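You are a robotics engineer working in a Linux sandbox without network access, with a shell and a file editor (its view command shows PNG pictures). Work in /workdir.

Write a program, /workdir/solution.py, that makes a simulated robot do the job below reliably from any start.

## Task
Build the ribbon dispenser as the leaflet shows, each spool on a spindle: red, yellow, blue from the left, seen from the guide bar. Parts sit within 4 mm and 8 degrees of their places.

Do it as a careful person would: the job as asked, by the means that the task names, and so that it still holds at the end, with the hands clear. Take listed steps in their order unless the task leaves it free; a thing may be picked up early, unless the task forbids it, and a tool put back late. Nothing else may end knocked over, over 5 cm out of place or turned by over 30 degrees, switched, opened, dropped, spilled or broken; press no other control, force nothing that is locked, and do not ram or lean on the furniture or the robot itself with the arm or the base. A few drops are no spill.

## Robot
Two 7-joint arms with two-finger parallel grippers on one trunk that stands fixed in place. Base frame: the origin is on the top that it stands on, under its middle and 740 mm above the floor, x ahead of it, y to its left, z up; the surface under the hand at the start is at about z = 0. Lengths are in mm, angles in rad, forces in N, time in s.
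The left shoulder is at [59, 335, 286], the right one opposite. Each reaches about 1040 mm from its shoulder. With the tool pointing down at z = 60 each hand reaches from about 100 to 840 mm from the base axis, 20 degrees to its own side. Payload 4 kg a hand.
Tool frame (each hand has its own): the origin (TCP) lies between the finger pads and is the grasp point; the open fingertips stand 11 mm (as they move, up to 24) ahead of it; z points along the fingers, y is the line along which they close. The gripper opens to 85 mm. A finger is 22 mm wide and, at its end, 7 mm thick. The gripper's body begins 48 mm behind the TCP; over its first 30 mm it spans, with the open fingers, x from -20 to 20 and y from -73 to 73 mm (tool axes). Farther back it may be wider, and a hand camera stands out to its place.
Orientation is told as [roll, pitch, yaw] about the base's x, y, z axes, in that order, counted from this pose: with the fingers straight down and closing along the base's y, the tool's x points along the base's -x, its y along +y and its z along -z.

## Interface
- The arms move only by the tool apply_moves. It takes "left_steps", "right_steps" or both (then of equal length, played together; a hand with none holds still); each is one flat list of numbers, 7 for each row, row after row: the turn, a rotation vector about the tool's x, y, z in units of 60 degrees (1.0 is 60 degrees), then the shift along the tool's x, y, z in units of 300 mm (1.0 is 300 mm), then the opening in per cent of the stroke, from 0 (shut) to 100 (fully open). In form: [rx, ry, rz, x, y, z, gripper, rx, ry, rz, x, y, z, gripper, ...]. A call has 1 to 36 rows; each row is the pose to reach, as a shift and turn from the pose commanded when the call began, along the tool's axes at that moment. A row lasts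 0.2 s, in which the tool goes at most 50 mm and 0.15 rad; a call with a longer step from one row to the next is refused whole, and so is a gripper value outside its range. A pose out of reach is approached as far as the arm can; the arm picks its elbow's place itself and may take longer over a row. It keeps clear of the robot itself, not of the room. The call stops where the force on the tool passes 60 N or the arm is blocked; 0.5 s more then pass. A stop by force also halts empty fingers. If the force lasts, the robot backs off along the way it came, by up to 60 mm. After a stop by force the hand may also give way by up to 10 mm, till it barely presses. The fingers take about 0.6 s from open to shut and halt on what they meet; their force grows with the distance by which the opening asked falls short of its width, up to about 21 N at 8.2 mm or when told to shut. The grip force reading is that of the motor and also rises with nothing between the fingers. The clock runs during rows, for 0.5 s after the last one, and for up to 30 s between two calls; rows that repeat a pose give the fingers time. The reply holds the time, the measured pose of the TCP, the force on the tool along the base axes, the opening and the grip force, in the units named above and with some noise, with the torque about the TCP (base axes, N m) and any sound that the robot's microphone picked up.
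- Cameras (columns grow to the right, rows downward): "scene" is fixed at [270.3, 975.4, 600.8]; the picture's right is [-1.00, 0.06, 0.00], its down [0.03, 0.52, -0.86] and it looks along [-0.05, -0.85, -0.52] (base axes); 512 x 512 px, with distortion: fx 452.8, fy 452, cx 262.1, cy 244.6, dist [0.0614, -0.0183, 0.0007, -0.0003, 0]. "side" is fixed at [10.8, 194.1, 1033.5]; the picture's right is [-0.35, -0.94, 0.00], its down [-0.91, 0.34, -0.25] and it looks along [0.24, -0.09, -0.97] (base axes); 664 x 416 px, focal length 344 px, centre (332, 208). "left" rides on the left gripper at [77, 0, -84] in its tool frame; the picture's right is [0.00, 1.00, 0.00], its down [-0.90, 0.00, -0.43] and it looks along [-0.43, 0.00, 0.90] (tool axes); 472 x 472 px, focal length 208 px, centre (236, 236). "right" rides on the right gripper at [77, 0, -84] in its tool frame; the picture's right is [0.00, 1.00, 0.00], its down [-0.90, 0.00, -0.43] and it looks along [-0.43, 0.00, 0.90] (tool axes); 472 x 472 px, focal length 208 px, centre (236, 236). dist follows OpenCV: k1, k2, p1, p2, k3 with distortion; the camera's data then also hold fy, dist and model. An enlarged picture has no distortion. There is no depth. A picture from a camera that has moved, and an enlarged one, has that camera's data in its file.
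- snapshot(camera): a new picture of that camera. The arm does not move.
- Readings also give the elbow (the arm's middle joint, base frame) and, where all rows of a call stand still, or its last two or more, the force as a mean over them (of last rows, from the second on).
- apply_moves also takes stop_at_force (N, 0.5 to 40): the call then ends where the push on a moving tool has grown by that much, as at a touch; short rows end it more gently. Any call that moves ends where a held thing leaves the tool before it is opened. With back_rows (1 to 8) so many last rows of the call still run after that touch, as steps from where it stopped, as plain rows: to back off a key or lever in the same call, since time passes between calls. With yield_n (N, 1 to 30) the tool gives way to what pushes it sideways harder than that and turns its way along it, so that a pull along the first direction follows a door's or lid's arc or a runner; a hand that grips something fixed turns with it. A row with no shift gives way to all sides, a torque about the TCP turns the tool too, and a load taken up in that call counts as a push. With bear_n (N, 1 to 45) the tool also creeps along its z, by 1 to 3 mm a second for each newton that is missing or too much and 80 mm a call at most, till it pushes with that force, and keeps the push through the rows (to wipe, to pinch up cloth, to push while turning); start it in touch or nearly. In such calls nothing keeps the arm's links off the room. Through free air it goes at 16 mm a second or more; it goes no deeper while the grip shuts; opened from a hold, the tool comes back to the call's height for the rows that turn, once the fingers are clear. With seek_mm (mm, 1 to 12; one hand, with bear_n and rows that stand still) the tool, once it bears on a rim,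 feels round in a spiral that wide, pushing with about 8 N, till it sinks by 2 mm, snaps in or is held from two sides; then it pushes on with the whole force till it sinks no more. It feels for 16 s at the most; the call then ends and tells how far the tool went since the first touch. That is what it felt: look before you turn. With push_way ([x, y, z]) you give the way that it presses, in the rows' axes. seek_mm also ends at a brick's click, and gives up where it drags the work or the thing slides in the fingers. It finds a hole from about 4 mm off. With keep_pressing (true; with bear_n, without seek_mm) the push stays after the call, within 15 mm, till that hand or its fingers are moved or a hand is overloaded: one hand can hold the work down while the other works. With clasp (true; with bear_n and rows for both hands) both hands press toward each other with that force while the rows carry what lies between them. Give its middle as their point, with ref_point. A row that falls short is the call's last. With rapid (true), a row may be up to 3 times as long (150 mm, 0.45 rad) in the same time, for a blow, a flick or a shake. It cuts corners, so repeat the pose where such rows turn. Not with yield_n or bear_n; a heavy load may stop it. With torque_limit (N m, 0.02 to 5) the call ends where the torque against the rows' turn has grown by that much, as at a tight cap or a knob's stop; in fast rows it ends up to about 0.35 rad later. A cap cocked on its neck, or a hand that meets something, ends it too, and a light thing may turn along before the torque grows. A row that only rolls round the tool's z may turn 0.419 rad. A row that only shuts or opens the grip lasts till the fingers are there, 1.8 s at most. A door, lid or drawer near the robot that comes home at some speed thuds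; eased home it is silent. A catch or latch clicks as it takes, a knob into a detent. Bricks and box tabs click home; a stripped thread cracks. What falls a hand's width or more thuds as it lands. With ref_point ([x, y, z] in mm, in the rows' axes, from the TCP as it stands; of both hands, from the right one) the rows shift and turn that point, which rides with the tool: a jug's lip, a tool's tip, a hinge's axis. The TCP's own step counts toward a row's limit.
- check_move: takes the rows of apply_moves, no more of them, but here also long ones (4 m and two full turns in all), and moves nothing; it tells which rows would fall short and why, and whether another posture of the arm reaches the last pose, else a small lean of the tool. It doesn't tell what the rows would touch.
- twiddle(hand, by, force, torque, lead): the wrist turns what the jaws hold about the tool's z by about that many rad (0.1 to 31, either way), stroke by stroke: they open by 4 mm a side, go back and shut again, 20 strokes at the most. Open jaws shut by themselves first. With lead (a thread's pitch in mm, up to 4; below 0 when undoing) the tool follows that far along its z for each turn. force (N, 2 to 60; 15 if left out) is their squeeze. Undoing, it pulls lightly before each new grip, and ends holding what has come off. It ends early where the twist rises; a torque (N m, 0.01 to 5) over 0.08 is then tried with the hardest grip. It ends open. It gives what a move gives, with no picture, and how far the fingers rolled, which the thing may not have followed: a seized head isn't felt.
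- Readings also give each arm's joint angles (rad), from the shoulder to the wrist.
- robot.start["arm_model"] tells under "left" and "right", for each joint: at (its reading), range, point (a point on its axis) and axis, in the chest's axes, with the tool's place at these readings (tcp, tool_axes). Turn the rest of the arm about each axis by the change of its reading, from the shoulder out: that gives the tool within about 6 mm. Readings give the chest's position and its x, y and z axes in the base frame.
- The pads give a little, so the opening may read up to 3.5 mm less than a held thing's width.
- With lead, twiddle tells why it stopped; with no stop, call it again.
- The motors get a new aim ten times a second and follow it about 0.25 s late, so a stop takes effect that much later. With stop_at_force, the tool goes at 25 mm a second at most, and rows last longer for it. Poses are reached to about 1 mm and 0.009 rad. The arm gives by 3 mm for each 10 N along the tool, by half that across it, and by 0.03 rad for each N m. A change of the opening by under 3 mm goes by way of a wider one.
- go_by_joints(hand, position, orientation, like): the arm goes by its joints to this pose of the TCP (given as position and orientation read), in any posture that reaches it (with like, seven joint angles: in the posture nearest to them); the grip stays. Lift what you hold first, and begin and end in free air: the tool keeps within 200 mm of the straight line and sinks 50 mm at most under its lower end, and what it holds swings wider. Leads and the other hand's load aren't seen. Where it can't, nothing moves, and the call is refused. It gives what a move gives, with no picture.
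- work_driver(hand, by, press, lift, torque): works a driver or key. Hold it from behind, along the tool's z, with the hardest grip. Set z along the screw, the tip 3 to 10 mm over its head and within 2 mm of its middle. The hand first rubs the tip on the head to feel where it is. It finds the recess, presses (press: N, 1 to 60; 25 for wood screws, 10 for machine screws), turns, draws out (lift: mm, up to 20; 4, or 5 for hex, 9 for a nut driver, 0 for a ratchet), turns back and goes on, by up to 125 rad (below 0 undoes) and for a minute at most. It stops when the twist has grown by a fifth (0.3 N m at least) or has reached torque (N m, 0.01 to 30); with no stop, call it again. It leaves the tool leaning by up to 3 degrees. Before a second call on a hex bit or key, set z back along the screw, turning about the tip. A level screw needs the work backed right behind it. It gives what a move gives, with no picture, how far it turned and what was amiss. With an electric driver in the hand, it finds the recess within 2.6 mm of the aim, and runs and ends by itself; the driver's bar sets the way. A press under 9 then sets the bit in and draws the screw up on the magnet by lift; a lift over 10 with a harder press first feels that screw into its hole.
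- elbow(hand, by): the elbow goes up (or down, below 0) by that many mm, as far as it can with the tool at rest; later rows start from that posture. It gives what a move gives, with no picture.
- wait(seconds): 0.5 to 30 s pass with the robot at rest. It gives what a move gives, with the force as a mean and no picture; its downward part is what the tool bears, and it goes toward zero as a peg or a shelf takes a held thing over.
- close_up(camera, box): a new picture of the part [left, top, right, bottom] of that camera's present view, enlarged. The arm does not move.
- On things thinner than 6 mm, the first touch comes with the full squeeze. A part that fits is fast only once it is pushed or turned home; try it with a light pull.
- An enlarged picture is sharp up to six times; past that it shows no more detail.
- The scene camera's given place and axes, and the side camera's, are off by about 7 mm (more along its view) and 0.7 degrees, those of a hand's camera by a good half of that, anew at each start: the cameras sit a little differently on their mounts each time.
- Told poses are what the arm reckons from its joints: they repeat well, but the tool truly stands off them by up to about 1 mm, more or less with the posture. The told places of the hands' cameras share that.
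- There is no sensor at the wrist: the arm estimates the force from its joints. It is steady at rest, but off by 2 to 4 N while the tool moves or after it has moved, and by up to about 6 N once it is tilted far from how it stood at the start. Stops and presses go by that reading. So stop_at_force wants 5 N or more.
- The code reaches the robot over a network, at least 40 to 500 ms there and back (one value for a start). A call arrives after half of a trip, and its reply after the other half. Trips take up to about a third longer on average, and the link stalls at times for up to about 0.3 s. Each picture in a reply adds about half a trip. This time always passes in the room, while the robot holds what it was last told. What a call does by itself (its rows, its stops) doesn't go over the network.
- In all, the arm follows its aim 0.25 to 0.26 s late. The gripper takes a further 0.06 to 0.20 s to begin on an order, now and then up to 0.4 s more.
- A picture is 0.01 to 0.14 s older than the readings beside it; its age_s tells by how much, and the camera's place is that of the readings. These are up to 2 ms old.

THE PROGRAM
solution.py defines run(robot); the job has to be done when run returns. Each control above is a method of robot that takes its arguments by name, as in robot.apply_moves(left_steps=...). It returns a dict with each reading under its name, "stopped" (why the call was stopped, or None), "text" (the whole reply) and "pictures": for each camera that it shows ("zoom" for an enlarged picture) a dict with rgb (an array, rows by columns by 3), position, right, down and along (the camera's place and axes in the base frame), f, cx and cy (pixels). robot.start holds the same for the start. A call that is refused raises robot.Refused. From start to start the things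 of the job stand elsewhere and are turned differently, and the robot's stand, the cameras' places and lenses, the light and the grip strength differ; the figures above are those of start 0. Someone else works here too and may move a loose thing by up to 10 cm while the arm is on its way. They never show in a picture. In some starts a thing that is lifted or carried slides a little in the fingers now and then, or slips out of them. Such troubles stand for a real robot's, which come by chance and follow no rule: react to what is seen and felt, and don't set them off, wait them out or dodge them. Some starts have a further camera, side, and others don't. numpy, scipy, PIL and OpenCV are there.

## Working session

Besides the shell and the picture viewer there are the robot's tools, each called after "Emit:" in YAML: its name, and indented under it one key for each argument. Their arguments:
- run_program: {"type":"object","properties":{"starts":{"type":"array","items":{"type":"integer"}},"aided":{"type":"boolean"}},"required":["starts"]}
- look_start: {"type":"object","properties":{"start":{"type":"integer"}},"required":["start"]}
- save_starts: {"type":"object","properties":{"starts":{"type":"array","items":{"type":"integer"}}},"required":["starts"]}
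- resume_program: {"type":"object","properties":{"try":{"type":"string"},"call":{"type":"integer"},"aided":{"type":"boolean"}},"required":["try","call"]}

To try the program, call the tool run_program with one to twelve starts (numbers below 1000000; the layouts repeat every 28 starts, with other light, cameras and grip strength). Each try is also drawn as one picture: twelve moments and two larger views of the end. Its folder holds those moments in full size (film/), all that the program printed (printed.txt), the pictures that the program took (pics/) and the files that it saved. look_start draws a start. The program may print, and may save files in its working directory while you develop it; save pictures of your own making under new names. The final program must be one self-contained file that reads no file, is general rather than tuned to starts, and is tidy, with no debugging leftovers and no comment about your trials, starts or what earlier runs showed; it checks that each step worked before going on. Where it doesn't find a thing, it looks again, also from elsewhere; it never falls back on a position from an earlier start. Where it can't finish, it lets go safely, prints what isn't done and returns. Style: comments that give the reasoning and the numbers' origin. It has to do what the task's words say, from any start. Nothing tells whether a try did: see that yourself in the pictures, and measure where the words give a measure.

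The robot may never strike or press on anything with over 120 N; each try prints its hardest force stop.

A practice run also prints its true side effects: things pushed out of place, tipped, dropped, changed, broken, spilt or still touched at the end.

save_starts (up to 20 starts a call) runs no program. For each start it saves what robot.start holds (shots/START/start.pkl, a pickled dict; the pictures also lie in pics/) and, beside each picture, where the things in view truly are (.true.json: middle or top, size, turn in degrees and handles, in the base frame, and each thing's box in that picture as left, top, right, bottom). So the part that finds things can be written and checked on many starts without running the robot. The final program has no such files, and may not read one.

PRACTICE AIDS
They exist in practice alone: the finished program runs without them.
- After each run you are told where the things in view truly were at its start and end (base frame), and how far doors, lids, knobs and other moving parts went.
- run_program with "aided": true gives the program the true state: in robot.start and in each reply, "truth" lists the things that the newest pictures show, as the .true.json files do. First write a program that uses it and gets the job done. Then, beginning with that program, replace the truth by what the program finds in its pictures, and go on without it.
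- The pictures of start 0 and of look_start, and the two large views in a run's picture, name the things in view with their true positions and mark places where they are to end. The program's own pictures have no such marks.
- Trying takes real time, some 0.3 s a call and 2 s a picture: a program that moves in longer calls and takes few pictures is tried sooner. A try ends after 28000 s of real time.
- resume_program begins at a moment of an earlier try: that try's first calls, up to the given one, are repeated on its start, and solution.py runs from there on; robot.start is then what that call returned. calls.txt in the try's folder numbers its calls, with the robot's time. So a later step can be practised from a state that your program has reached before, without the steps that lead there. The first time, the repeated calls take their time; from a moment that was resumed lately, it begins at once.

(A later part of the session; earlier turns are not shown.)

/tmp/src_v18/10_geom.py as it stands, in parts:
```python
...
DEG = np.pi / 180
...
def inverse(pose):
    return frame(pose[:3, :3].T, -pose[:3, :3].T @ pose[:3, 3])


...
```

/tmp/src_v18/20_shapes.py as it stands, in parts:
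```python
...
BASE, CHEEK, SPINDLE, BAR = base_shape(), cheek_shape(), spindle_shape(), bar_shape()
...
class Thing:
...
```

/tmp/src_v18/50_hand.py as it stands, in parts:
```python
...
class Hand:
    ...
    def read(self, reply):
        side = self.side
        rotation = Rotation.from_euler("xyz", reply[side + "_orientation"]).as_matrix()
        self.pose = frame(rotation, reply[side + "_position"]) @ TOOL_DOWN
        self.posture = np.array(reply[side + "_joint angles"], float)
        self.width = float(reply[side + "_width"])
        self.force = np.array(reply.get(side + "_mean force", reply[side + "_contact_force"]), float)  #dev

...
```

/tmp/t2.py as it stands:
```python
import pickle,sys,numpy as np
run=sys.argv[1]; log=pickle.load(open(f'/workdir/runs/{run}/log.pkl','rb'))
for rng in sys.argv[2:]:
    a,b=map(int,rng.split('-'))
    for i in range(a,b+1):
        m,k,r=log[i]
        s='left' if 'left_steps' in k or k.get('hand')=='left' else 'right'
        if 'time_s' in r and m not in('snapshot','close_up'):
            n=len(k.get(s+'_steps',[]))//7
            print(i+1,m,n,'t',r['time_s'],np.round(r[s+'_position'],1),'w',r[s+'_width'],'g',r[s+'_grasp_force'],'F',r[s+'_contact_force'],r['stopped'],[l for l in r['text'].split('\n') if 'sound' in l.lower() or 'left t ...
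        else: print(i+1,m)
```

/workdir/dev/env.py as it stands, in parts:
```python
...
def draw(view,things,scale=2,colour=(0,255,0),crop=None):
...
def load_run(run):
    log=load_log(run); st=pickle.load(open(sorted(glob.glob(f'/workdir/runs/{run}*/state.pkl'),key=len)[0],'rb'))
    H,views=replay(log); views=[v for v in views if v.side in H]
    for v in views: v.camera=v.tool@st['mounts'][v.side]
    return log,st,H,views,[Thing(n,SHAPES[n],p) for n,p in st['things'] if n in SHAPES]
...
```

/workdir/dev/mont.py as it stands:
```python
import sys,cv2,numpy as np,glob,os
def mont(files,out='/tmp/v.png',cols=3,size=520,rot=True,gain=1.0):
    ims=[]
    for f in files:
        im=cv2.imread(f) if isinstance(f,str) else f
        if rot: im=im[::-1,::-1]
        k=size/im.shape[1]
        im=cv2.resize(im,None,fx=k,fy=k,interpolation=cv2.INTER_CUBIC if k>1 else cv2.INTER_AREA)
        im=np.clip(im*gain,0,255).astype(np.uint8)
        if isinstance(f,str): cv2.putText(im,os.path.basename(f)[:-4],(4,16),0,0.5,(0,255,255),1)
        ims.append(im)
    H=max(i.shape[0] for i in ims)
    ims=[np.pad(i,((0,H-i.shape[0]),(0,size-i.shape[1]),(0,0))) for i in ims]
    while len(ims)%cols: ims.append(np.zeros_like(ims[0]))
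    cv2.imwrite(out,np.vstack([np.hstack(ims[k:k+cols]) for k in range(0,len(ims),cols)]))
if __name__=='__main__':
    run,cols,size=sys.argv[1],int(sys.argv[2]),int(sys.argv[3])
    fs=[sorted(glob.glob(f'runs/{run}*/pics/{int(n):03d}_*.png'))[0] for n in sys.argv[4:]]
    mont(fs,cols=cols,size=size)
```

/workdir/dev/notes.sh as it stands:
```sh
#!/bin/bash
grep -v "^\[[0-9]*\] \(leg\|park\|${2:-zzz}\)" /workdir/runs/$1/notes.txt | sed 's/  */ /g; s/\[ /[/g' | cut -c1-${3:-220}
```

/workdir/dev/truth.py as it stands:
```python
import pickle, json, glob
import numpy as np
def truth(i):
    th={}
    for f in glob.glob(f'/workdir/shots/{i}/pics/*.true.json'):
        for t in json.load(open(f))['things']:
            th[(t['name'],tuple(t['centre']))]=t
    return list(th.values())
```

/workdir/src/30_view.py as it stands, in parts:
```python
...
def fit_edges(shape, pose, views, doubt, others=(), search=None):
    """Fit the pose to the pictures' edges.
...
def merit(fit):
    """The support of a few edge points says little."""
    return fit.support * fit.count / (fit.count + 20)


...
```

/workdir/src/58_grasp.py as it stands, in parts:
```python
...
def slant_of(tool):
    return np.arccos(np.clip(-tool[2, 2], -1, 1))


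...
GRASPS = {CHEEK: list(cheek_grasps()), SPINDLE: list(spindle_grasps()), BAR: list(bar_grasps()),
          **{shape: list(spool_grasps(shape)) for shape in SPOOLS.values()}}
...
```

View /tmp/v.png

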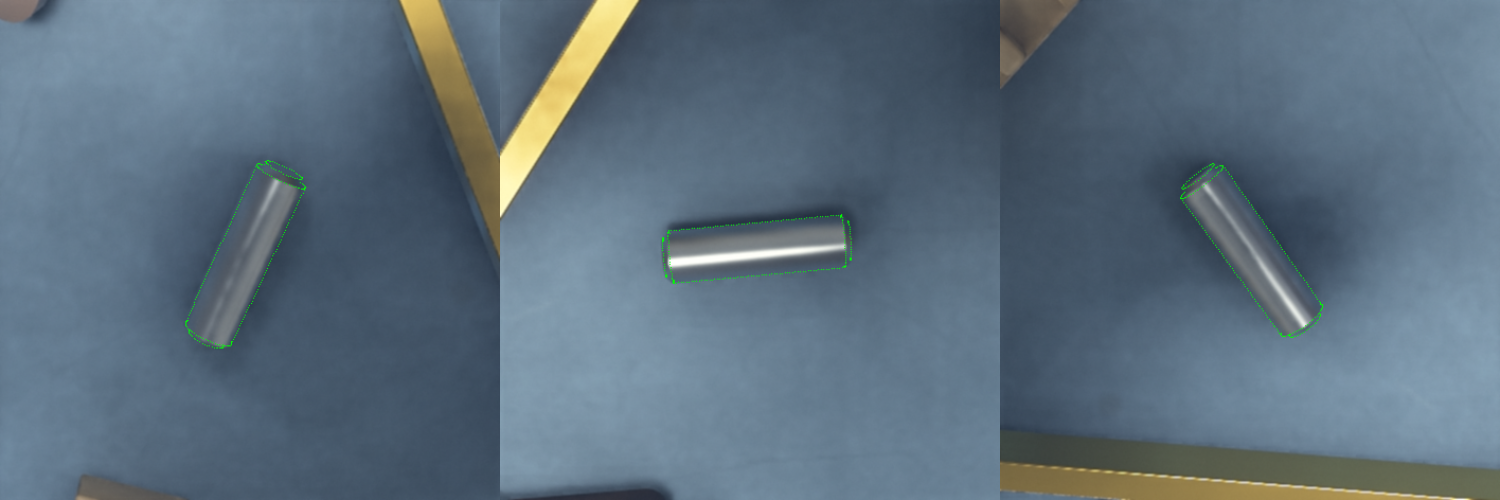

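```bash
cd /workdir; for r in runs/01[3-9]_*; do grep -h "verify spindle" $r/notes.txt | sed 's/  */ /g; s/\[ /[/g' | awk -v r=$r '$4>0.42{print r, $0}' | cut -c1-110; done; echo; for r in runs/01[6-9]_*; do grep -h "measure spindle" $r/notes.txt | awk '{print $4}' | tr '\n' ' '; echo $r; done
```

```text
runs/016_start13 [283] verify spindle 0.77 501 [428.2 -31.4 6.12] [-3.38 -1.02 0.06 0.29 0.08 9.65]
runs/016_start13 [611] verify spindle 0.78 195 [185.41 -5.41 27.29] [-5.98 -5.14 -0.51 0.32 -0.35 3.34]
runs/017_start2 [338] verify spindle 0.75 515 [562.17 -212.71 19.76] [-3.48 -0.27 -0.72 -0.51 -0.1 -2.23]
runs/017_start2 [562] verify spindle 0.89 515 [473.74 -230.79 20.04] [5.17 0.12 -0.3 -0.5 -0.1 -17.56]
runs/017_start2 [744] verify spindle 0.74 519 [473.75 -229.53 20.23] [-3.08 -0.84 -0.12 -0.7 -0.12 13.59]
runs/017_start2 [1006] verify spindle 0.53 516 [479.64 -228.59 20.63] [-1.05 -0.08 0.39 -0.1 -0.02 -3.83]
runs/017_start2 [1043] verify spindle 0.77 514 [517.87 -221.43 19.78] [-3.35 -0.2 -0.75 0.81 0.16 -22.2 ]
runs/017_start20 [408] verify spindle 0.77 515 [336.59 17.88 19.52] [1. 0.55 -1.11 0.5 0.25 -25.03]
runs/017_start20 [1142] verify spindle 0.86 520 [336.38 18.16 20.13] [6.5 3.9 0.46 -1.28 -0.65 -5.78]
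runs/017_start5 [552] verify spindle 0.84 516 [132.97 -58.82 20.56] [1.57 -0.42 0.34 0.18 -0.03 -14.99]
runs/018_start8 [245] verify spindle 0.69 271 [258.24 -119.52 5.78] [-1.49 -0.63 -0.38 0.06 0.23 -30.79]
runs/019_start19 [233] verify spindle 0.67 518 [269.02 170.6 5.74] [6.71 3.94 -0.37 -0.38 -0.14 5.93]
runs/019_start19 [320] verify spindle 0.73 508 [346.9 185.13 5.86] [-5.37 1.17 -0.2 -0.32 0.04 -135.48]
runs/019_start19 [349] verify spindle 0.82 522 [342.43 128.43 5.37] [0.47 -0. -0.64 -1.87 0.55 -37.47]
runs/019_start22 [161] verify spindle 0.78 497 [444.52 -5.46 5.86] [-0.1 0.65 -0.2 0.12 1.48 0.22]
runs/019_start22 [183] verify spindle 0.68 483 [420.04 -11.02 6.23] [-0.56 1. 0.27 0.03 1.05 -86.96]
runs/019_start22 [205] verify spindle 0.69 475 [403.3 -20.52 6.36] [0.31 1.43 0.35 0.21 0.59 -106.56]
runs/019_start22 [239] verify spindle 0.82 497 [529.67 -0.67 6.15] [0.85 0.21 0.12 -0.01 0.61 0.03]
runs/019_start22 [268] verify spindle 0.8 504 [311.09 -45.39 5.17] [-0.46 -0.23 -0.9 0.33 -0.46 0.01]
runs/019_start22 [479] verify spindle 0.74 492 [330.34 -69.71 4.61] [-0.71 3.34 -2.01 -0. 1.4 -12.16]
runs/019_start22 [508] verify spindle 0.72 493 [442.75 -38.1 5.24] [-0.18 -0.99 -0.8 -0.04 0.54 6.34]
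runs/019_start26 [404] verify spindle 0.6 490 [334.43 73.38 6.52] [-0.3 -0.73 0.47 0.16 -0.12 -13.89]

runs/016_start0
0.77 0.92 0.89 0.93 0.81 0.81 0.93 0.95 0.93 runs/016_start13
runs/016_start7
0.93 0.93 0.93 0.9 0.83 0.92 runs/017_start1
0.93 0.9 0.92 0.91 0.92 0.9 runs/017_start12
0.9 0.96 0.84 0.86 0.9 0.88 runs/017_start14
0.91 0.96 0.9 0.91 0.83 0.91 runs/017_start17
0.93 0.91 0.9 0.95 0.93 0.95 0.93 0.91 0.94 0.93 0.86 0.9 0.92 0.9 0.93 0.93 0.91 0.92 0.92 0.96 0.93 0.93 0.97 0.92 0.93 0.92 0.95 0.94 0.9 0.94 0.96 0.91 0.96 0.93 0.93 0.92 runs/017_start2
0.91 0.9 0.93 0.94 0.93 0.9 0.95 0.89 0.97 0.89 0.94 0.96 0.9 0.96 0.97 0.93 0.95 0.96 0.94 0.89 0.94 0.89 0.92 0.93 0.91 0.95 0.91 0.9 0.91 0.9 0.88 0.95 0.91 0.96 runs/017_start20
0.86 0.91 0.93 0.85 0.94 0.85 runs/017_start25
0.79 0.89 0.92 0.95 0.93 0.92 runs/017_start4
0.85 0.93 0.71 0.88 0.9 0.91 0.95 0.94 0.9 0.86 0.63 0.86 0.95 runs/017_start5
runs/018_start10
0.83 0.85 0.91 0.86 0.85 0.84 0.87 0.94 0.91 runs/018_start15
0.81 0.94 0.87 0.94 0.85 0.86 runs/018_start16
0.84 0.89 0.82 0.89 0.89 0.86 runs/018_start18
0.9 0.92 0.93 0.87 0.91 0.88 runs/018_start30
0.89 0.88 0.87 0.92 0.86 0.88 runs/018_start32
0.81 0.89 0.82 0.94 0.78 0.93 runs/018_start48
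0.74 0.84 0.75 0.87 0.77 0.9 runs/018_start8
0.8 0.92 0.81 0.92 0.75 0.88 0.79 0.86 0.9 0.84 0.89 0.91 0.83 0.88 0.92 0.87 0.89 0.94 runs/018_start9
0.93 0.93 0.92 0.92 0.89 0.9 0.75 0.92 0.79 0.8 0.91 0.93 runs/019_start19
runs/019_start21
0.83 0.89 0.8 0.86 0.88 0.89 0.94 0.96 0.73 0.82 0.71 0.83 0.6 0.75 0.81 0.79 0.91 runs/019_start22
0.93 0.92 0.61 0.95 0.96 0.93 0.93 0.92 0.88 0.91 0.94 0.93 0.92 runs/019_start23
0.91 0.82 runs/019_start24
0.93 0.93 0.91 0.93 0.81 0.88 runs/019_start26
```

```bash
cd /workdir; sed -n 150,346p src/20_shapes.py
```

```text
    shape = Shape("white")
    back = [(42, 0), (42, 60), (32, 74)]
    pocket = [(21.4, 74), (18.4, 68), (18.4, 52), (5.6, 52), (5.6, 68), (2.6, 74)]
    slope = [(-8, 74), (-21, 46)]
    notch = [(-25.1, 46), (-26.6, 43.5), (-26.6, 32), (-35.4, 32), (-35.4, 43.5), (-36.9, 46)]
    front = [(-42, 46), (-42, 0)]
    for y, z in back + slope + notch + front:
        shape.path([(-7, y, z), (7, y, z)], False)
    for side in (-1, 1):
        shape.path([(side * 7, y, z) for y, z in back + pocket + slope + notch + front])
        shape.path([(side * 1.6, y, z) for y, z in pocket])
        for y, z in pocket:
            shape.path([(side * 1.6, y, z), (side * 7, y, z)], False)
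    shape.block((-7, -42, 0), (7, 42, 32))
    shape.block((-7, -18, 0), (7, 42, 52))
    shape.block((-1.6, -8, 0), (1.6, 32, 74))
    shape.slab(-7, 7, [(-35.4, 0)] + notch[4:] + front)
    shape.slab(-7, 7, [(-26.6, 0), (0, 0), (0, 46)] + notch[:2])
    shape.slab(-7, 7, [(-21, 0), (5.6, 0)] + pocket[4:] + slope)
    shape.slab(-7, 7, [(18.4, 0)] + back + pocket[:2])
    return shape


def spool_shape(colour):
    shape = Shape(colour)
    shape.drum(26.5, -12.5, 12.5)
    for side in (-1, 1):
        shape.drum(28, side * 12.5, side * 15, tint="white")
        shape.rings += [(28, side * 12.5), (26.5, side * 12.5)]
        shape.rings += [(radius, side * 15) for radius in (28, 23, 11, 6.75)]
    return shape


def spindle_shape():
    shape = Shape("steel")
    shape.drum(6, -20, 20)
    shape.drum(4.5, -21.5, 21.5, outline=False)
    shape.rings += [(6, -20), (6, 20), (4.5, -21.5), (4.5, 21.5)]
    return shape


def bar_shape():
    shape = Shape("brass")
    shape.box((-80.4, -3.8, -9.9), (80.4, 3.8, 9.9))
    shape.box((-87, -8.8, -9.9), (-80.4, 8.8, 9.9))
    shape.box((80.4, -8.8, -9.9), (87, 8.8, 9.9))
    return shape


def rest_shape(half_size, seats, rail_y, top):
    """A board with two 5 mm rails across it for each seat; x is along the seated part's axis."""
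    shape = Shape("beech")
    x, y, z = half_size
    shape.box((-x, -y, 0), (x, y, z))
    for seat, side in itertools.product(seats, (-1, 1)):
        shape.box((-x, seat + side * rail_y - 2.5, z), (x, seat + side * rail_y + 2.5, top))
    return shape


def leaflet_shape():
    """The leaning board, facing -y, with the wedge that its prop fills."""
    shape = Shape("print")
    shape.path([(-210, -96, 4), (210, -96, 4), (210, 69, 265), (-210, 69, 265)])
    shape.slab(-210, 210, [(-96, 0), (-96, 4), (69, 265), (72, 263), (97, 0)])
    return shape


def mast_shape():
    """The trunk's mast between the arms, in the base frame: foot, bracket and leaning pole."""
    shape = Shape()
    angle = np.arange(12) * np.pi / 6
    ring = np.c_[np.cos(angle), np.sin(angle), 0 * angle]
    shape.solid(np.vstack([48 * ring, 48 * ring + 55 * UP, 36 * ring + 88 * UP]))
    shape.block((-140, -24, 80), (73, 24, 114))
    shape.solid(np.vstack([24 * ring + (-17, 0, 95), 24 * ring + (-190, 0, 1000)]))
    return shape


BASE, CHEEK, SPINDLE, BAR = base_shape(), cheek_shape(), spindle_shape(), bar_shape()
SPOOLS = {colour: spool_shape(colour) for colour in BAY_X}
SPOOL_REST = rest_shape((35, 120, 10), SPOOL_SEATS, 20.5, 15)
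SPINDLE_REST = rest_shape((13, 65, 14), SPINDLE_SEATS, 9.5, 19)
LEAFLET = leaflet_shape()
ROUND = (SPINDLE, *SPOOLS.values())
CARRIERS = (BASE, SPOOL_REST, SPINDLE_REST)


def resting(shape, **rotation):
    """The shape after this turn, on the table, with its middle over the origin."""
    pose = turn(**rotation) @ shift(*-shape.middle)
    return shift(z=-apply(pose, shape.corners)[:, 2].min()) @ pose


# How a part can rest on the bare table. The first is the way it is wanted; from each of the
# others one pick and place, with the hand leaning, leads to an earlier one.
STANCES = {
    CHEEK: [np.eye(4), *(resting(CHEEK, **{axis: side * np.pi / 2}) for axis in "xy" for side in (-1, 1))],
    BAR: [resting(BAR), resting(BAR, y=np.pi / 2), resting(BAR, x=np.pi / 2)],
    **{shape: [resting(shape), resting(shape, y=np.pi / 2)] for shape in ROUND},
}


def levelled(pose):
    """A round part's pose, rolled about its axis until its z points up as far as it can."""
    return pose @ turn(x=np.arctan2(-pose[2, 1], pose[2, 2]))


def looks_alike(shape, pose, other, tolerance):
    """Whether the shape fills the same space at both poses, to this many mm."""
    return shape.distance(apply(inverse(other) @ pose, shape.corners)).max() < tolerance


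class Thing:
    def __init__(self, name, shape, pose):
        self.name, self.shape, self.pose = name, shape, pose
        self.riders = []        # things that lie on it or in it

    def family(self):
        return [self, *(thing for rider in self.riders for thing in rider.family())]

    def move_to(self, pose):
        for rider in self.riders:
            rider.move_to(pose @ inverse(self.pose) @ rider.pose)
        self.pose = pose

    @property
    def middle(self):
        return apply(self.pose, self.shape.middle)

    def bounds(self, spare=0.0):
        """The corners of a box round it."""
        corners = self.shape.corners
        return apply(self.pose, box_corners(corners.min(0) - spare, corners.max(0) + spare))

    def distance(self, points, most=np.inf):
        return self.shape.distance(apply(inverse(self.pose), points), most)

    def hides(self, points, eye, inset=0.3):
        back = inverse(self.pose)
        return self.shape.hides(apply(back, points), apply(back, eye), inset)


MAST = Thing("mast", mast_shape(), np.eye(4))


# ----------------------------------------------------------------------------------------------
# The hand, in its tool frame, measured on pictures taken by the other hand.
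# ----------------------------------------------------------------------------------------------

STROKE = 85.0
PAD_HALF_WIDTH = 11.0


def tip_ahead(width):
    """How far the fingertips stand ahead of the TCP: they swing on 57 mm links."""
    return 11.0 + np.sqrt(57.0 ** 2 - (width / 2 - 5.0) ** 2) - np.sqrt(57.0 ** 2 - 37.5 ** 2)


@functools.lru_cache(maxsize=None)
def hand_shape(width):
    """The fingers at this opening and the palm. The camera and the wrist are balls of the arm."""
    shape = Shape()
    gap, tip = width / 2, tip_ahead(width)
    elbow = 68.5 + 5.5 * np.sin(width / STROKE * 2.2)       # the outer link's upper joint
    for side in (-1, 1):
        def link(half, profile):
            shape.slab(-half, half, [(side * y, z) for y, z in profile])
        link(PAD_HALF_WIDTH, itertools.product((gap, gap + 7), (tip, tip - 38)))
        link(8, [(gap + 7, tip - 6), (gap + 12, tip - 6), (gap + 14, tip - 11),
                 (gap + 14, tip - 40), (gap + 7, tip - 40)])
        link(15, [(gap + 1, tip - 38), (gap + 14, tip - 37), (gap + 28, tip - 41),
                  (gap + 36, tip - 46), (gap + 30, tip - 57), (gap + 1, tip - 50)])
        link(15, [(gap + 36, tip - 46), (gap + 22, tip - 54), (elbow - 14, -88),
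                  (elbow, -80), (elbow, -66)])
        link(19.5, [(gap + 1, tip - 52), (gap + 14, tip - 52), (19, -88), (6, -82)])
    shape.solid([(x * side, y * end, z) for side in (-1, 1) for end in (-1, 1)
                 for x, y, z in ((7, 18, -48), (19.5, 24, -54), (19.5, 40, -72), (19.5, 40, -100))])
    return shape


@functools.lru_cache(maxsize=None)
def hand_points(width):
    """Points on the hand: close together on the fingers' ends, sparse farther back."""
    gap, tip = width / 2, tip_ahead(width)
    points = [hand_shape(width).corners, hand_shape(width).filling]
    for side in (-1, 1):
        for half, y0, y1, lowest in ((PAD_HALF_WIDTH, 0, 7, 0), (8, 7, 14, 9)):
            grid = np.meshgrid(np.linspace(-half, half, 6), side * (gap + np.linspace(y0, y1, 3)),
                               tip - np.linspace(lowest, 38, 10))
            points.append(np.stack(grid, -1).reshape(-1, 3))
    return np.vstack(points)



@functools.lru_cache(maxsize=None)
def sparse_hand_points(width):
    return thinned(hand_points(width), 14)
```

```bash
cd /workdir; bash dev/notes.sh 019_start21 'find\|calibrate\|review' 230 | head -60; grep -c . runs/019_start21/notes.txt
```

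```text
[35] leaflet [567.33 304.07 3.13 -89.49] [(0.83, 0.97, 1016), (0.83, 0.97, 1016), (1.4, 0.97, 1016)]
[35] front 4.02
[35] front 4.41
[35] take cheek right 0. 0.02 0.
[38] measure cheek 0.92 485 [0.09 -0.14 0.25 2.94 -0.29 1.33]
[40] measure cheek 0.92 409 [-0.06 -0.24 -0.24 -0.75 1.37 1.14]
[42] width 13.9 [0.22 -0.48 0.29 0. 0. 0. ]
[47] load free cheek 0.96 0.97 249 [-0.04 -0.25 0.01 -10.32 -1.11 -1.42]
[47] load cheek 0.96 249 [-0.05 -0.33 0. -8.84 -1.22 -1.33]
[48] measure base 0.96 770 [0.01 -0.17 0.31 0.68 -0.25 0.6 ]
[48] CHAOS cheek [204.81 145.79 162.68] [-12.2 3.35 15. 0.07 0.03 -0.13]
[51] TROUBLE coming down: the cheek has left the fingers
[60] locate cheek [((1.4, 0.95, 261), [117.0, 89.0, 7.0]), ((1.09, 0.65, 260), [117.0, 89.0, 7.0]), ((1.19, 0.51, 279), [73.0, 129.0, 7.0]), ((1.17, 0.45, 287), [62.0, 67.0, 7.0])]
[69] verify cheek 0.91 1201 [116.6 89.25 6.91] [-0.05 -0.18 -0.2 0.38 -0.85 -2.41]
[69] take cheek right 0. 0.04 0.
[72] measure cheek 0.87 455 [-0.02 -0.18 0.05 0.39 -1. 0.91]
[74] measure cheek 0.91 418 [0.11 -0.46 -0.05 -0.61 -0.09 -0.2 ]
[76] width 13.9 [-0.1 -0.46 0.28 -0. 0.01 -0. ]
[78] TROUBLE drawing back: the cheek has left the fingers
[87] locate cheek [((1.32, 0.74, 188), [296.0, 145.0, 7.0]), ((1.17, 0.47, 236), [333.0, 99.0, 7.0]), ((1.09, 0.53, 231), [288.0, 94.0, 7.0]), ((1.02, 0.59, 246), [334.0, 108.0, 7.0])]
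[96] verify cheek 0.55 935 [296.49 144.22 5.71] [0.22 -0.87 -1.56 1.9 -0.66 9.49]
[96] anyhow [0.96 0.96 0.96 0.96 0.96 0.96 0.96 0.96] 1321
[96] verify free 0.96 1321 [296.18 144.8 18.73] [-0.96 -0.29 0. ]
[96] take cheek right 7.66 19.01 0.
[99] measure cheek 0.97 559 [-0.15 -0.28 0.73 1.66 3.18 0.82]
[101] measure cheek 0.97 480 [0.11 0.43 -0.12 1.37 -0.67 -0.31]
[103] width 73.9 [0.03 0.09 0.67 -0. 0. -0. ]
[106] load free cheek 0.93 0.93 286 [-0.45 -0.15 -0.04 -0.81 -1.47 1.83]
[106] load cheek 0.93 286 [-0.43 -0.14 -0.05 -0.87 -1.37 1.45]
[106] set down cheek True [293. -70. 42.] 54.13
[109] load free cheek 0.98 0.98 286 [-0.03 -0.02 -0.02 0.5 0.34 1.04]
[109] load cheek 0.98 286 [-0.02 -0.01 -0.03 0.2 0.35 0.78]
[116] measure cheek 0.99 487 [0.14 0.07 0.38 -0.86 -1.37 1.95]
[116] take cheek right 0. 0.08 0.
[119] measure cheek 0.91 558 [0.23 -0.01 0.39 -3.07 -1.48 7.85]
[121] measure cheek 0.96 411 [-0.04 0.2 -0.01 0.89 -0.29 2.39]
[123] width 13.9 [-0.18 -0.06 -0.11 0. 0. 0. ]
[128] load free cheek 0.98 0.98 247 [0.1 -0.22 0.13 -2.29 -0.83 0.42]
[128] load cheek 0.98 247 [0.1 -0.21 0.13 -2.12 -0.85 0.02]
[129] measure base 0.98 750 [0.08 0.16 -0.34 0.3 0.22 -2.23]
[131] load free cheek 0.97 0.97 248 [0.02 0.03 -0.02 0.46 0.1 -1.72]
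[131] load cheek 0.97 247 [0.02 -0. -0.01 0.15 0.18 -0.14]
[132] measure base 0.99 661 [-0.16 -0.19 -0.02 -0.43 0.52 0.66]
[134] lower None [0.16 -0.04 0.15] [-1.5 1.9 3.3]
[139] measure base 0.97 822 [0.07 0.07 0.1 0.86 -0.33 -0.07]
[139] seated cheek 0.97 292 [-0.08 0.03 0.12 2.8 0.39 -3.81]
[139] take cheek right 0.01 0.21 0.
[142] measure cheek 0.89 453 [0.13 -0.55 0.42 2.85 0.53 -4.77]
[144] measure cheek 0.89 420 [0.01 0.15 0.05 0.79 -0.15 0.81]
[146] width 13.9 [-0.09 -0.06 -0. 0. -0. 0. ]
[149] CHAOS cheek [206.66 241.94 161.86] [-4.13 -2.11 15. 0.1 -0.07 0.1 ]
[152] TROUBLE coming down: the cheek has left the fingers
[160] locate cheek [((1.26, 0.66, 170), [291.0, 227.0, 7.0]), ((1.17, 0.55, 161), [248.0, 203.0, 7.0]), ((1.07, 0.61, 99), [297.0, 212.0, 7.0]), ((1.13, 0.53, 141), [306.0, 177.0, 7.0])]
[169] verify cheek 0.45 812 [290.75 225.19 7.4 ] [0.04 -1.4 0.42 -0.54 -0.68 -37.02]
[169] anyhow [0.92 0.92 0.92 0.92 0.92 0.92 0.92 0.35] 1364
[169] verify free 0.92 1364 [291.01 225.51 20.56] [0.95 0.31 0.08]
[169] take cheek right 11.63 18.16 0.
[172] measure cheek 0.95 612 [0.32 0.22 -0.32 0.12 -0.06 -0.97]
[174] measure cheek 0.98 528 [0.12 0.03 -0.3 -1.02 -0.35 -0.91]
[176] width 73.9 [0.19 -0.45 0.23 0. -0. 0. ]
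487
```

```bash
cd /workdir; bash dev/notes.sh 019_start21 'find\|calibrate\|review\|measure\|load free' 200 | sed -n 38,140p
```

```text
[176] width 73.9 [0.19 -0.45 0.23 0. -0. 0. ]
[179] load cheek 0.98 388 [0.32 0.04 0.16 -6.51 4.23 0.81]
[179] set down cheek True [330. -103. 42.] 54.03
[182] load cheek 0.95 386 [-0.04 -0.01 0.05 -1.27 -0.2 -0.56]
[189] take cheek right 3.14 44.98 0.
[196] width 13.9 [-0.22 -0.44 -0.26 0. -0. -0. ]
[202] load cheek 0.9 296 [0.08 0.07 0.12 1.67 4.33 -0.07]
[205] load cheek 0.88 296 [0. 0. 0.01 0.06 0.2 -0.05]
[208] lower None [-0.19 0.31 0.43] [-0.4 -0.6 4. ]
[213] seated cheek 0.96 246 [0.03 -0.24 0.07 -3.95 -2.58 0.53]
[213] take cheek right 3.22 35.94 0.8
[220] width 13.9 [-0.5 -0.33 0.28 0. 0. -0. ]
[221] CHAOS cheek [329.89 -139.56 61.3 ] [-0. -0. 0. 0. 0. -0.]
[224] TROUBLE drawing back: the cheek has left the fingers
[233] locate cheek [((1.2, 0.64, 211), [331.0, -244.0, 42.0]), ((1.18, 0.62, 237), [330.0, -243.0, 42.0]), ((1.14, 0.65, 202), [330.0, -161.0, 42.0]), ((1.21, 0.53, 321), [330.0, -203.0, 0.0])]
[242] verify cheek 0.4 1070 [329.61 -245.07 41.05] [-0.91 -1.26 -0.8 -0.79 -7.34 -3.95]
[242] anyhow [0.82 0.82 0.82 0.82 0.82 0.72 0.72 0.72] 942
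[242] verify free 0.82 942 [329.69 -202.46 72.84] [0. 0. -1.]
[242] take cheek right 9.57 45.06 1.
[249] width 13.9 [-0.8 -0.24 0.23 -0. -0. 0. ]
[252] load cheek 0.99 162 [-0.08 -0.79 -0.02 -6.82 -2.63 -5.02]
[252] set down cheek True [367. -70. 42.] 45.03
[255] load cheek 0.97 160 [0.02 -0.05 -0.02 0.61 0.29 0.95]
[262] take cheek left 3.44 36.05 0.
[271] width 13.9 [-0.01 0.01 -0.35 -0. -0. -0. ]
[277] load cheek 0.99 124 [0.02 -0.06 0.12 -2.26 0.71 0.5 ]
[280] load cheek 1. 124 [0.05 -0. -0.04 -0.06 0.84 0.02]
[283] lower stopped in row 4 (left hand): the force on the tool changed by as much as was asked; the commanded pose now lies on the row's line, as far along as the tool got [0.21 -0.06 10.4 ] [3.2 0.7
[284] load cheek 0.99 112 [0.07 0.02 -0.04 0.01 0.19 0.2 ]
[285] seek None [0.22 0.63 -1.76] [1.35 0.6 6.7 ]
[290] seated cheek 0.98 179 [-0.03 0.13 0.03 1.82 -0.58 4.01]
[290] shove cheek right [79.64 87.51 6.96] [-15.31 36.96 0. ] 25. [126.41 38.68 27.39]
[296] shoved None [0.1 1. 1.2]
[305] locate cheek [((1.4, 0.98, 252), [97.0, 122.0, 7.0]), ((1.09, 0.98, 240), [97.0, 122.0, 7.0]), ((1.17, 0.6, 255), [46.0, 153.0, 7.0]), ((1.1, 0.64, 253), [97.0, 122.0, 7.0])]
[314] verify cheek 0.9 1163 [96.5 122.43 6.67] [-0.06 0.09 -0.57 0.41 -1.54 -1.64]
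[314] take cheek right 15. 0.03 0.
[321] width 73.9 [-0. -0.56 -0.61 -0. -0. -0. ]
[324] load cheek 0.94 438 [-0.04 -0.4 0.17 0.62 1.75 2.05]
[324] set down cheek True [426.16 -43.84 7. ] 0.17
[326] load cheek 0.95 443 [0.12 -0.08 6.08 0.28 -16.14 -6. ]
[326] TROUBLE the cheek has slid in the fingers
[326] CHAOS cheek [400.11 -70.2 125.84] [6.76 -2.01 15. -0.02 -0.19 -0.05]
[329] TROUBLE drawing back: the cheek has left the fingers
[338] locate cheek [((1.39, 0.98, 243), [440.0, -44.0, 7.0]), ((1.1, 0.61, 246), [440.0, -43.0, 7.0]), ((1.16, 0.51, 255), [387.0, -38.0, 7.0]), ((1.09, 0.5, 237), [384.0, -55.0, 7.0])]
[347] verify cheek 0.95 1187 [439.9 -43.82 7.51] [0.09 -0.21 0.21 0.84 -0.38 2.41]
[347] take cheek right 8.27 36.02 0.
[354] width 73.9 [-0.13 -0.44 0.39 0. 0. -0. ]
[357] load cheek 0.96 307 [-0.22 0.02 0.28 -1.49 0.75 -1.76]
[357] set down cheek True [367. -70. 42.] 53.79
[357] CHAOS cheek [414.17 -70.48 131.13] [12.51 -1.16 15. 0.12 0.07 0.12]
[360] TROUBLE the right arm on its way: the cheek has left the fingers
[368] locate cheek [((1.39, 0.97, 232), [452.0, -39.0, 7.0]), ((1.19, 0.52, 250), [454.0, -88.0, 7.0]), ((1.09, 0.62, 236), [452.0, -39.0, 7.0]), ((1.17, 0.5, 239), [395.0, -55.0, 7.0])]
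[377] verify cheek 0.89 1251 [452.19 -38.38 6.9 ] [0.03 0.25 -0.39 1.16 -0.85 -0.44]
[377] take cheek right 8.3 36. 0.
[384] width 73.9 [-0.31 0.06 0.05 0. 0. -0. ]
[385] CHAOS cheek [435.14 -70.41 27.26] [0. 0. 0. 0. 0. -0.]
[388] TROUBLE drawing back: the cheek has left the fingers
[397] locate cheek [((1.4, 0.99, 240), [448.0, -44.0, 7.0]), ((1.1, 0.6, 251), [448.0, -44.0, 7.0]), ((1.18, 0.52, 245), [392.0, -64.0, 7.0]), ((1.11, 0.51, 240), [421.0, -102.0, 7.0])]
[406] verify cheek 0.89 1211 [447.89 -44.53 7.42] [-0.05 -0.16 0.33 -0.66 2.38 3.65]
[406] take cheek right 8.28 36.11 0.
[413] width 73.9 [-0.28 0.31 0.33 -0. 0. 0. ]
[416] load cheek 0.96 303 [-0.14 -0.38 0.21 -0.84 -0.73 1.37]
[416] set down cheek True [437. -70. 42.] 54.03
[419] load cheek 0.97 300 [-4.01 -0.06 4.18 1.05 -8.96 -9.64]
[419] TROUBLE the cheek has slid in the fingers
[421] load cheek 0.95 334 [-0.09 -0.01 0.09 -0.34 0.11 -0.9 ]
[421] set down cheek True [367. -70. 42.] 54.54
[423] load cheek 0.94 344 [0.05 0.02 -0.03 0.4 0.55 0.36]
[430] take cheek left 3.45 36.05 0.
[439] width 13.9 [0.14 0.24 -0.23 -0. -0. 0. ]
[446] load cheek 0.84 50 [1.25 3.2 -28.97 -8.41 388.85 16.07]
[446] TROUBLE the cheek has slid in the fingers
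[449] load cheek 0.84 50 [-0.1 0.05 0.11 0.43 -1.67 0.37]
[449] set down cheek True [367. -70. 42.] 13.9
[453] load cheek 0.6 48 [-3.66 -0.16 5.54 -0.69 -28.42 13.17]
[453] TROUBLE the cheek does not sit in the fingers as it should
[462] load cheek 0.69 55 [5.68 0.24 -3.75 1.38 -44.33 -0.87]
[462] set down cheek True [367. -70. 42.] 16.44
[465] load cheek 0.5 84 [-5.32 0.04 18.61 1.81 -365.13 9.07]
[465] TROUBLE the cheek does not sit in the fingers as it should
[474] load cheek 0.6 53 [-0.52 0.04 0.27 0.37 -14.46 0.23]
[474] set down cheek False [400. -70. 0.] 54.
[474] TROUBLE no clear way for the left hand
[482] load cheek 0.53 64 [6.13 -5.06 -18.23 0.15 296.09 10.73]
[482] set down cheek False [400. -70. 0.] 54.
[482] TROUBLE no clear way for the left hand
[490] load cheek 0.48 52 [8.24 0.31 -28.67 5.09 535.09 4.43]
[490] set down cheek False [400. -70. 0.] 54.
[490] TROUBLE no clear way for the left hand
[498] load cheek 0.42 151 [-4.79 0.89 20.62 27.74 -107.92 14.34]
[498] set down cheek False [400. -70. 0.] 54.
[498] TROUBLE no clear way for the left hand
[506] load cheek 0.54 74 [6.52 3.73 -27.28 -3.53 562.27 3.21]
[506] set down cheek False [400. -70. 0.] 54.
[506] TROUBLE no clear way for the left hand
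[514] load cheek 0.5 82 [7.69 2.91 -1.45 -1.07 212. -6.89]
[514] set down cheek False [400. -70. 0.] 54.
[514] TROUBLE no clear way for the left hand
[522] load cheek 0.55 56 [3.37 1.61 4.9 6.39 369.59 -2.54]
[522] set down cheek False [400. -70. 0.] 54.
[522] TROUBLE no clear way for the left hand
[527] TROUBLE the left arm on its way: the cheek has left the fingers
[535] locate cheek [((1.21, 0.69, 180), [380.0, -38.0, 7.0]), ((1.02, 0.62, 176), [380.0, -38.0, 7.0]), ((1.01, 0.54, 206), [324.0, -17.0, 7.0]), ((1.02, 0.48, 222), [391.0, 17.0, 7.0])]
```

```bash
cd /workdir; cat /tmp/show.py; python3 /tmp/t2.py 019_start21 436-450 | cut -c1-200; python3 /tmp/show.py 019_start21:436,444,445,452,473,521
```

```text
exec(open('/workdir/dev/env.py').read())
import sys
ims=[]
for a in sys.argv[1:]:
    run,idx=a.split(':'); idx=list(map(int,idx.split(',')))
    log=load_log(run); H,views=replay(log)
    for v in views:
        if v.index+1 in idx and v.side in H:
            im=cv2.resize(np.ascontiguousarray(v.rgb[:,:,::-1]),(500,500),interpolation=cv2.INTER_CUBIC); cv2.putText(im,f'{run} {v.index+1}',(5,18),0,0.55,(0,255,255),1); ims.append(im)
while len(ims)%3 and len(ims)>3: ims.append(np.zeros_like(ims[0]))
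cv2.imwrite('/tmp/v.png',np.vstack([np.hstack(ims[k:k+3]) for k in range(0,len(ims),3)]))
437 close_up
438 apply_moves 2 t 1005.8 [301.3 -69.5  47.7] w 28.4 g 0.0 F [-1.5, -1.8, 0.8] None []
439 apply_moves 2 t 1007.2 [301.5 -69.4  47.6] w 13.9 g 22.7 F [-1.8, -1.4, 0.5] None []
440 apply_moves 2 t 1008.2 [301.2 -69.9  68.2] w 13.9 g 22.5 F [0.7, -1.7, -2.8] None []
441 apply_moves 6 t 1010.0 [301.3 -70.3 173.6] w 13.9 g 22.4 F [-0.4, -0.9, -1.4] None []
442 go_by_joints 0 t 1012.1 [264.7 -11.  333.9] w 13.9 g 22.8 F [0.0, -0.6, -1.3] None []
443 go_by_joints 0 t 1018.2 [210.9 242.4 189.5] w 13.9 g 23.0 F [1.3, 0.3, -1.3] None []
444 apply_moves 3 t 1019.4 [210.8 242.3 189.6] w 13.9 g 23.0 F [1.6, 0.1, -1.3] None []
445 close_up
446 close_up
447 apply_moves 1 t 1021.2 [210.8 242.3 189.6] w 13.9 g 23.6 F [1.5, 0.1, -1.5] None []
448 close_up
449 close_up
450 go_by_joints 0 t 1026.6 [276.4  -8.7 328. ] w 13.9 g 22.8 F [0.2, -0.1, -2.1] None []
451 go_by_joints 0 t 1028.6 [314.9 -67.1 168.3] w 13.9 g 22.7 F [-0.1, -0.2, -0.7] None []
```

View /tmp/v.png

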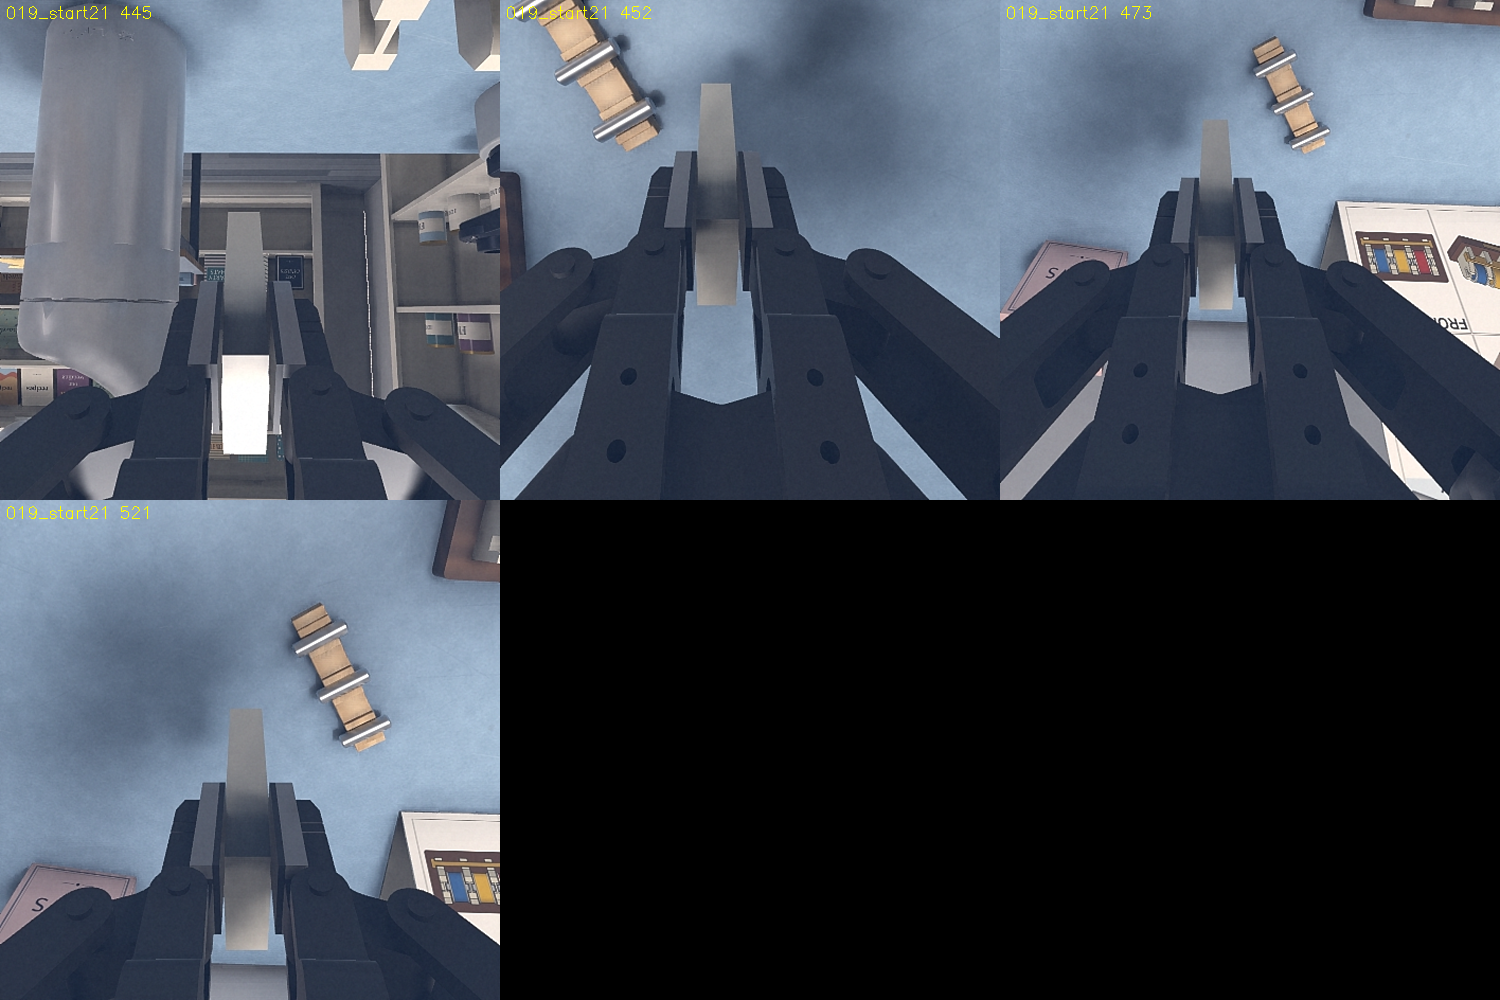

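```bash
cd /workdir; cat > /tmp/a21.py <<'E'
exec(open('/workdir/dev/env.py').read())
run='019_start21'
log,st,H,views,things=load_run(run)
V={v.index+1:v for v in views}
# nominal: cheek as measured before the grasp
cands=[g for g in GRASPS[CHEEK] if g.plain]
v=V[445]
res=[]
for g in cands:
    pose=v.tool@inverse(g.tool)
    f=fit_edges(CHEEK,pose,[v],(0.15,0.15,0.15,0.003,0.003,0.003))
    res.append((merit(f),f.support,f.count,g))
res.sort(key=lambda r:-r[0])
print([(round(r[0],2),round(r[1],2),r[2],cands.index(r[3])) for r in res[:5]])
g=[g for g in cands if abs(slant_of(g.tool)-54*DEG)<0.01 and g.cost==0]
print([cands.index(x) for x in g])
print([(round(r[0],2),round(r[1],2),r[2],cands.index(r[3])) for r in res if r[3] in g])
g=[r[3] for r in res if r[3] in g][0]
ims=[]
for i in (276,445,452):
    if i not in V: i+=1
    v=V[i]; ims.append(cv2.resize(draw(v,[Thing('c',CHEEK,v.tool@inverse(g.tool))],2),(640,640)))
cv2.imwrite('/tmp/v.png',np.hstack(ims))
E
python3 /tmp/a21.py; bash dev/notes.sh 019_start21 'find' 200 | grep -A8 '^\[439\]'
```

```text
[(np.float64(0.43), np.float64(0.51), 114, 58), (np.float64(0.34), np.float64(0.38), 162, 35), (np.float64(0.3), np.float64(0.34), 163, 33), (np.float64(0.28), np.float64(0.32), 161, 31), (np.float64(0.27), np.float64(0.31), 160, 39)]
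[26, 27, 28, 29]
[(np.float64(0.25), np.float64(0.27), 216, 26), (np.float64(0.2), np.float64(0.21), 229, 27), (np.float64(0.06), np.float64(0.07), 95, 29), (np.float64(0.03), np.float64(0.03), 124, 28)]
[439] width 13.9 [0.14 0.24 -0.23 -0. -0. 0. ]
[445] load free cheek 0.17 0.39 117 [-5.5 -2.59 -3.64 1.77 -14.73 1.45]
[446] load free cheek 0.24 0.84 50 [1.25 3.2 -28.97 -8.41 388.85 16.07]
[446] load cheek 0.84 50 [1.25 3.2 -28.97 -8.41 388.85 16.07]
[446] TROUBLE the cheek has slid in the fingers
[448] load free cheek 0.72 0.74 141 [0.02 -1.02 -0.06 27.63 -1.24 10.7 ]
[449] load free cheek 0.84 0.84 51 [-0.11 -0.02 0.12 2.47 -1.76 1.25]
[449] load cheek 0.84 50 [-0.1 0.05 0.11 0.43 -1.67 0.37]
[449] set down cheek True [367. -70. 42.] 13.9
```

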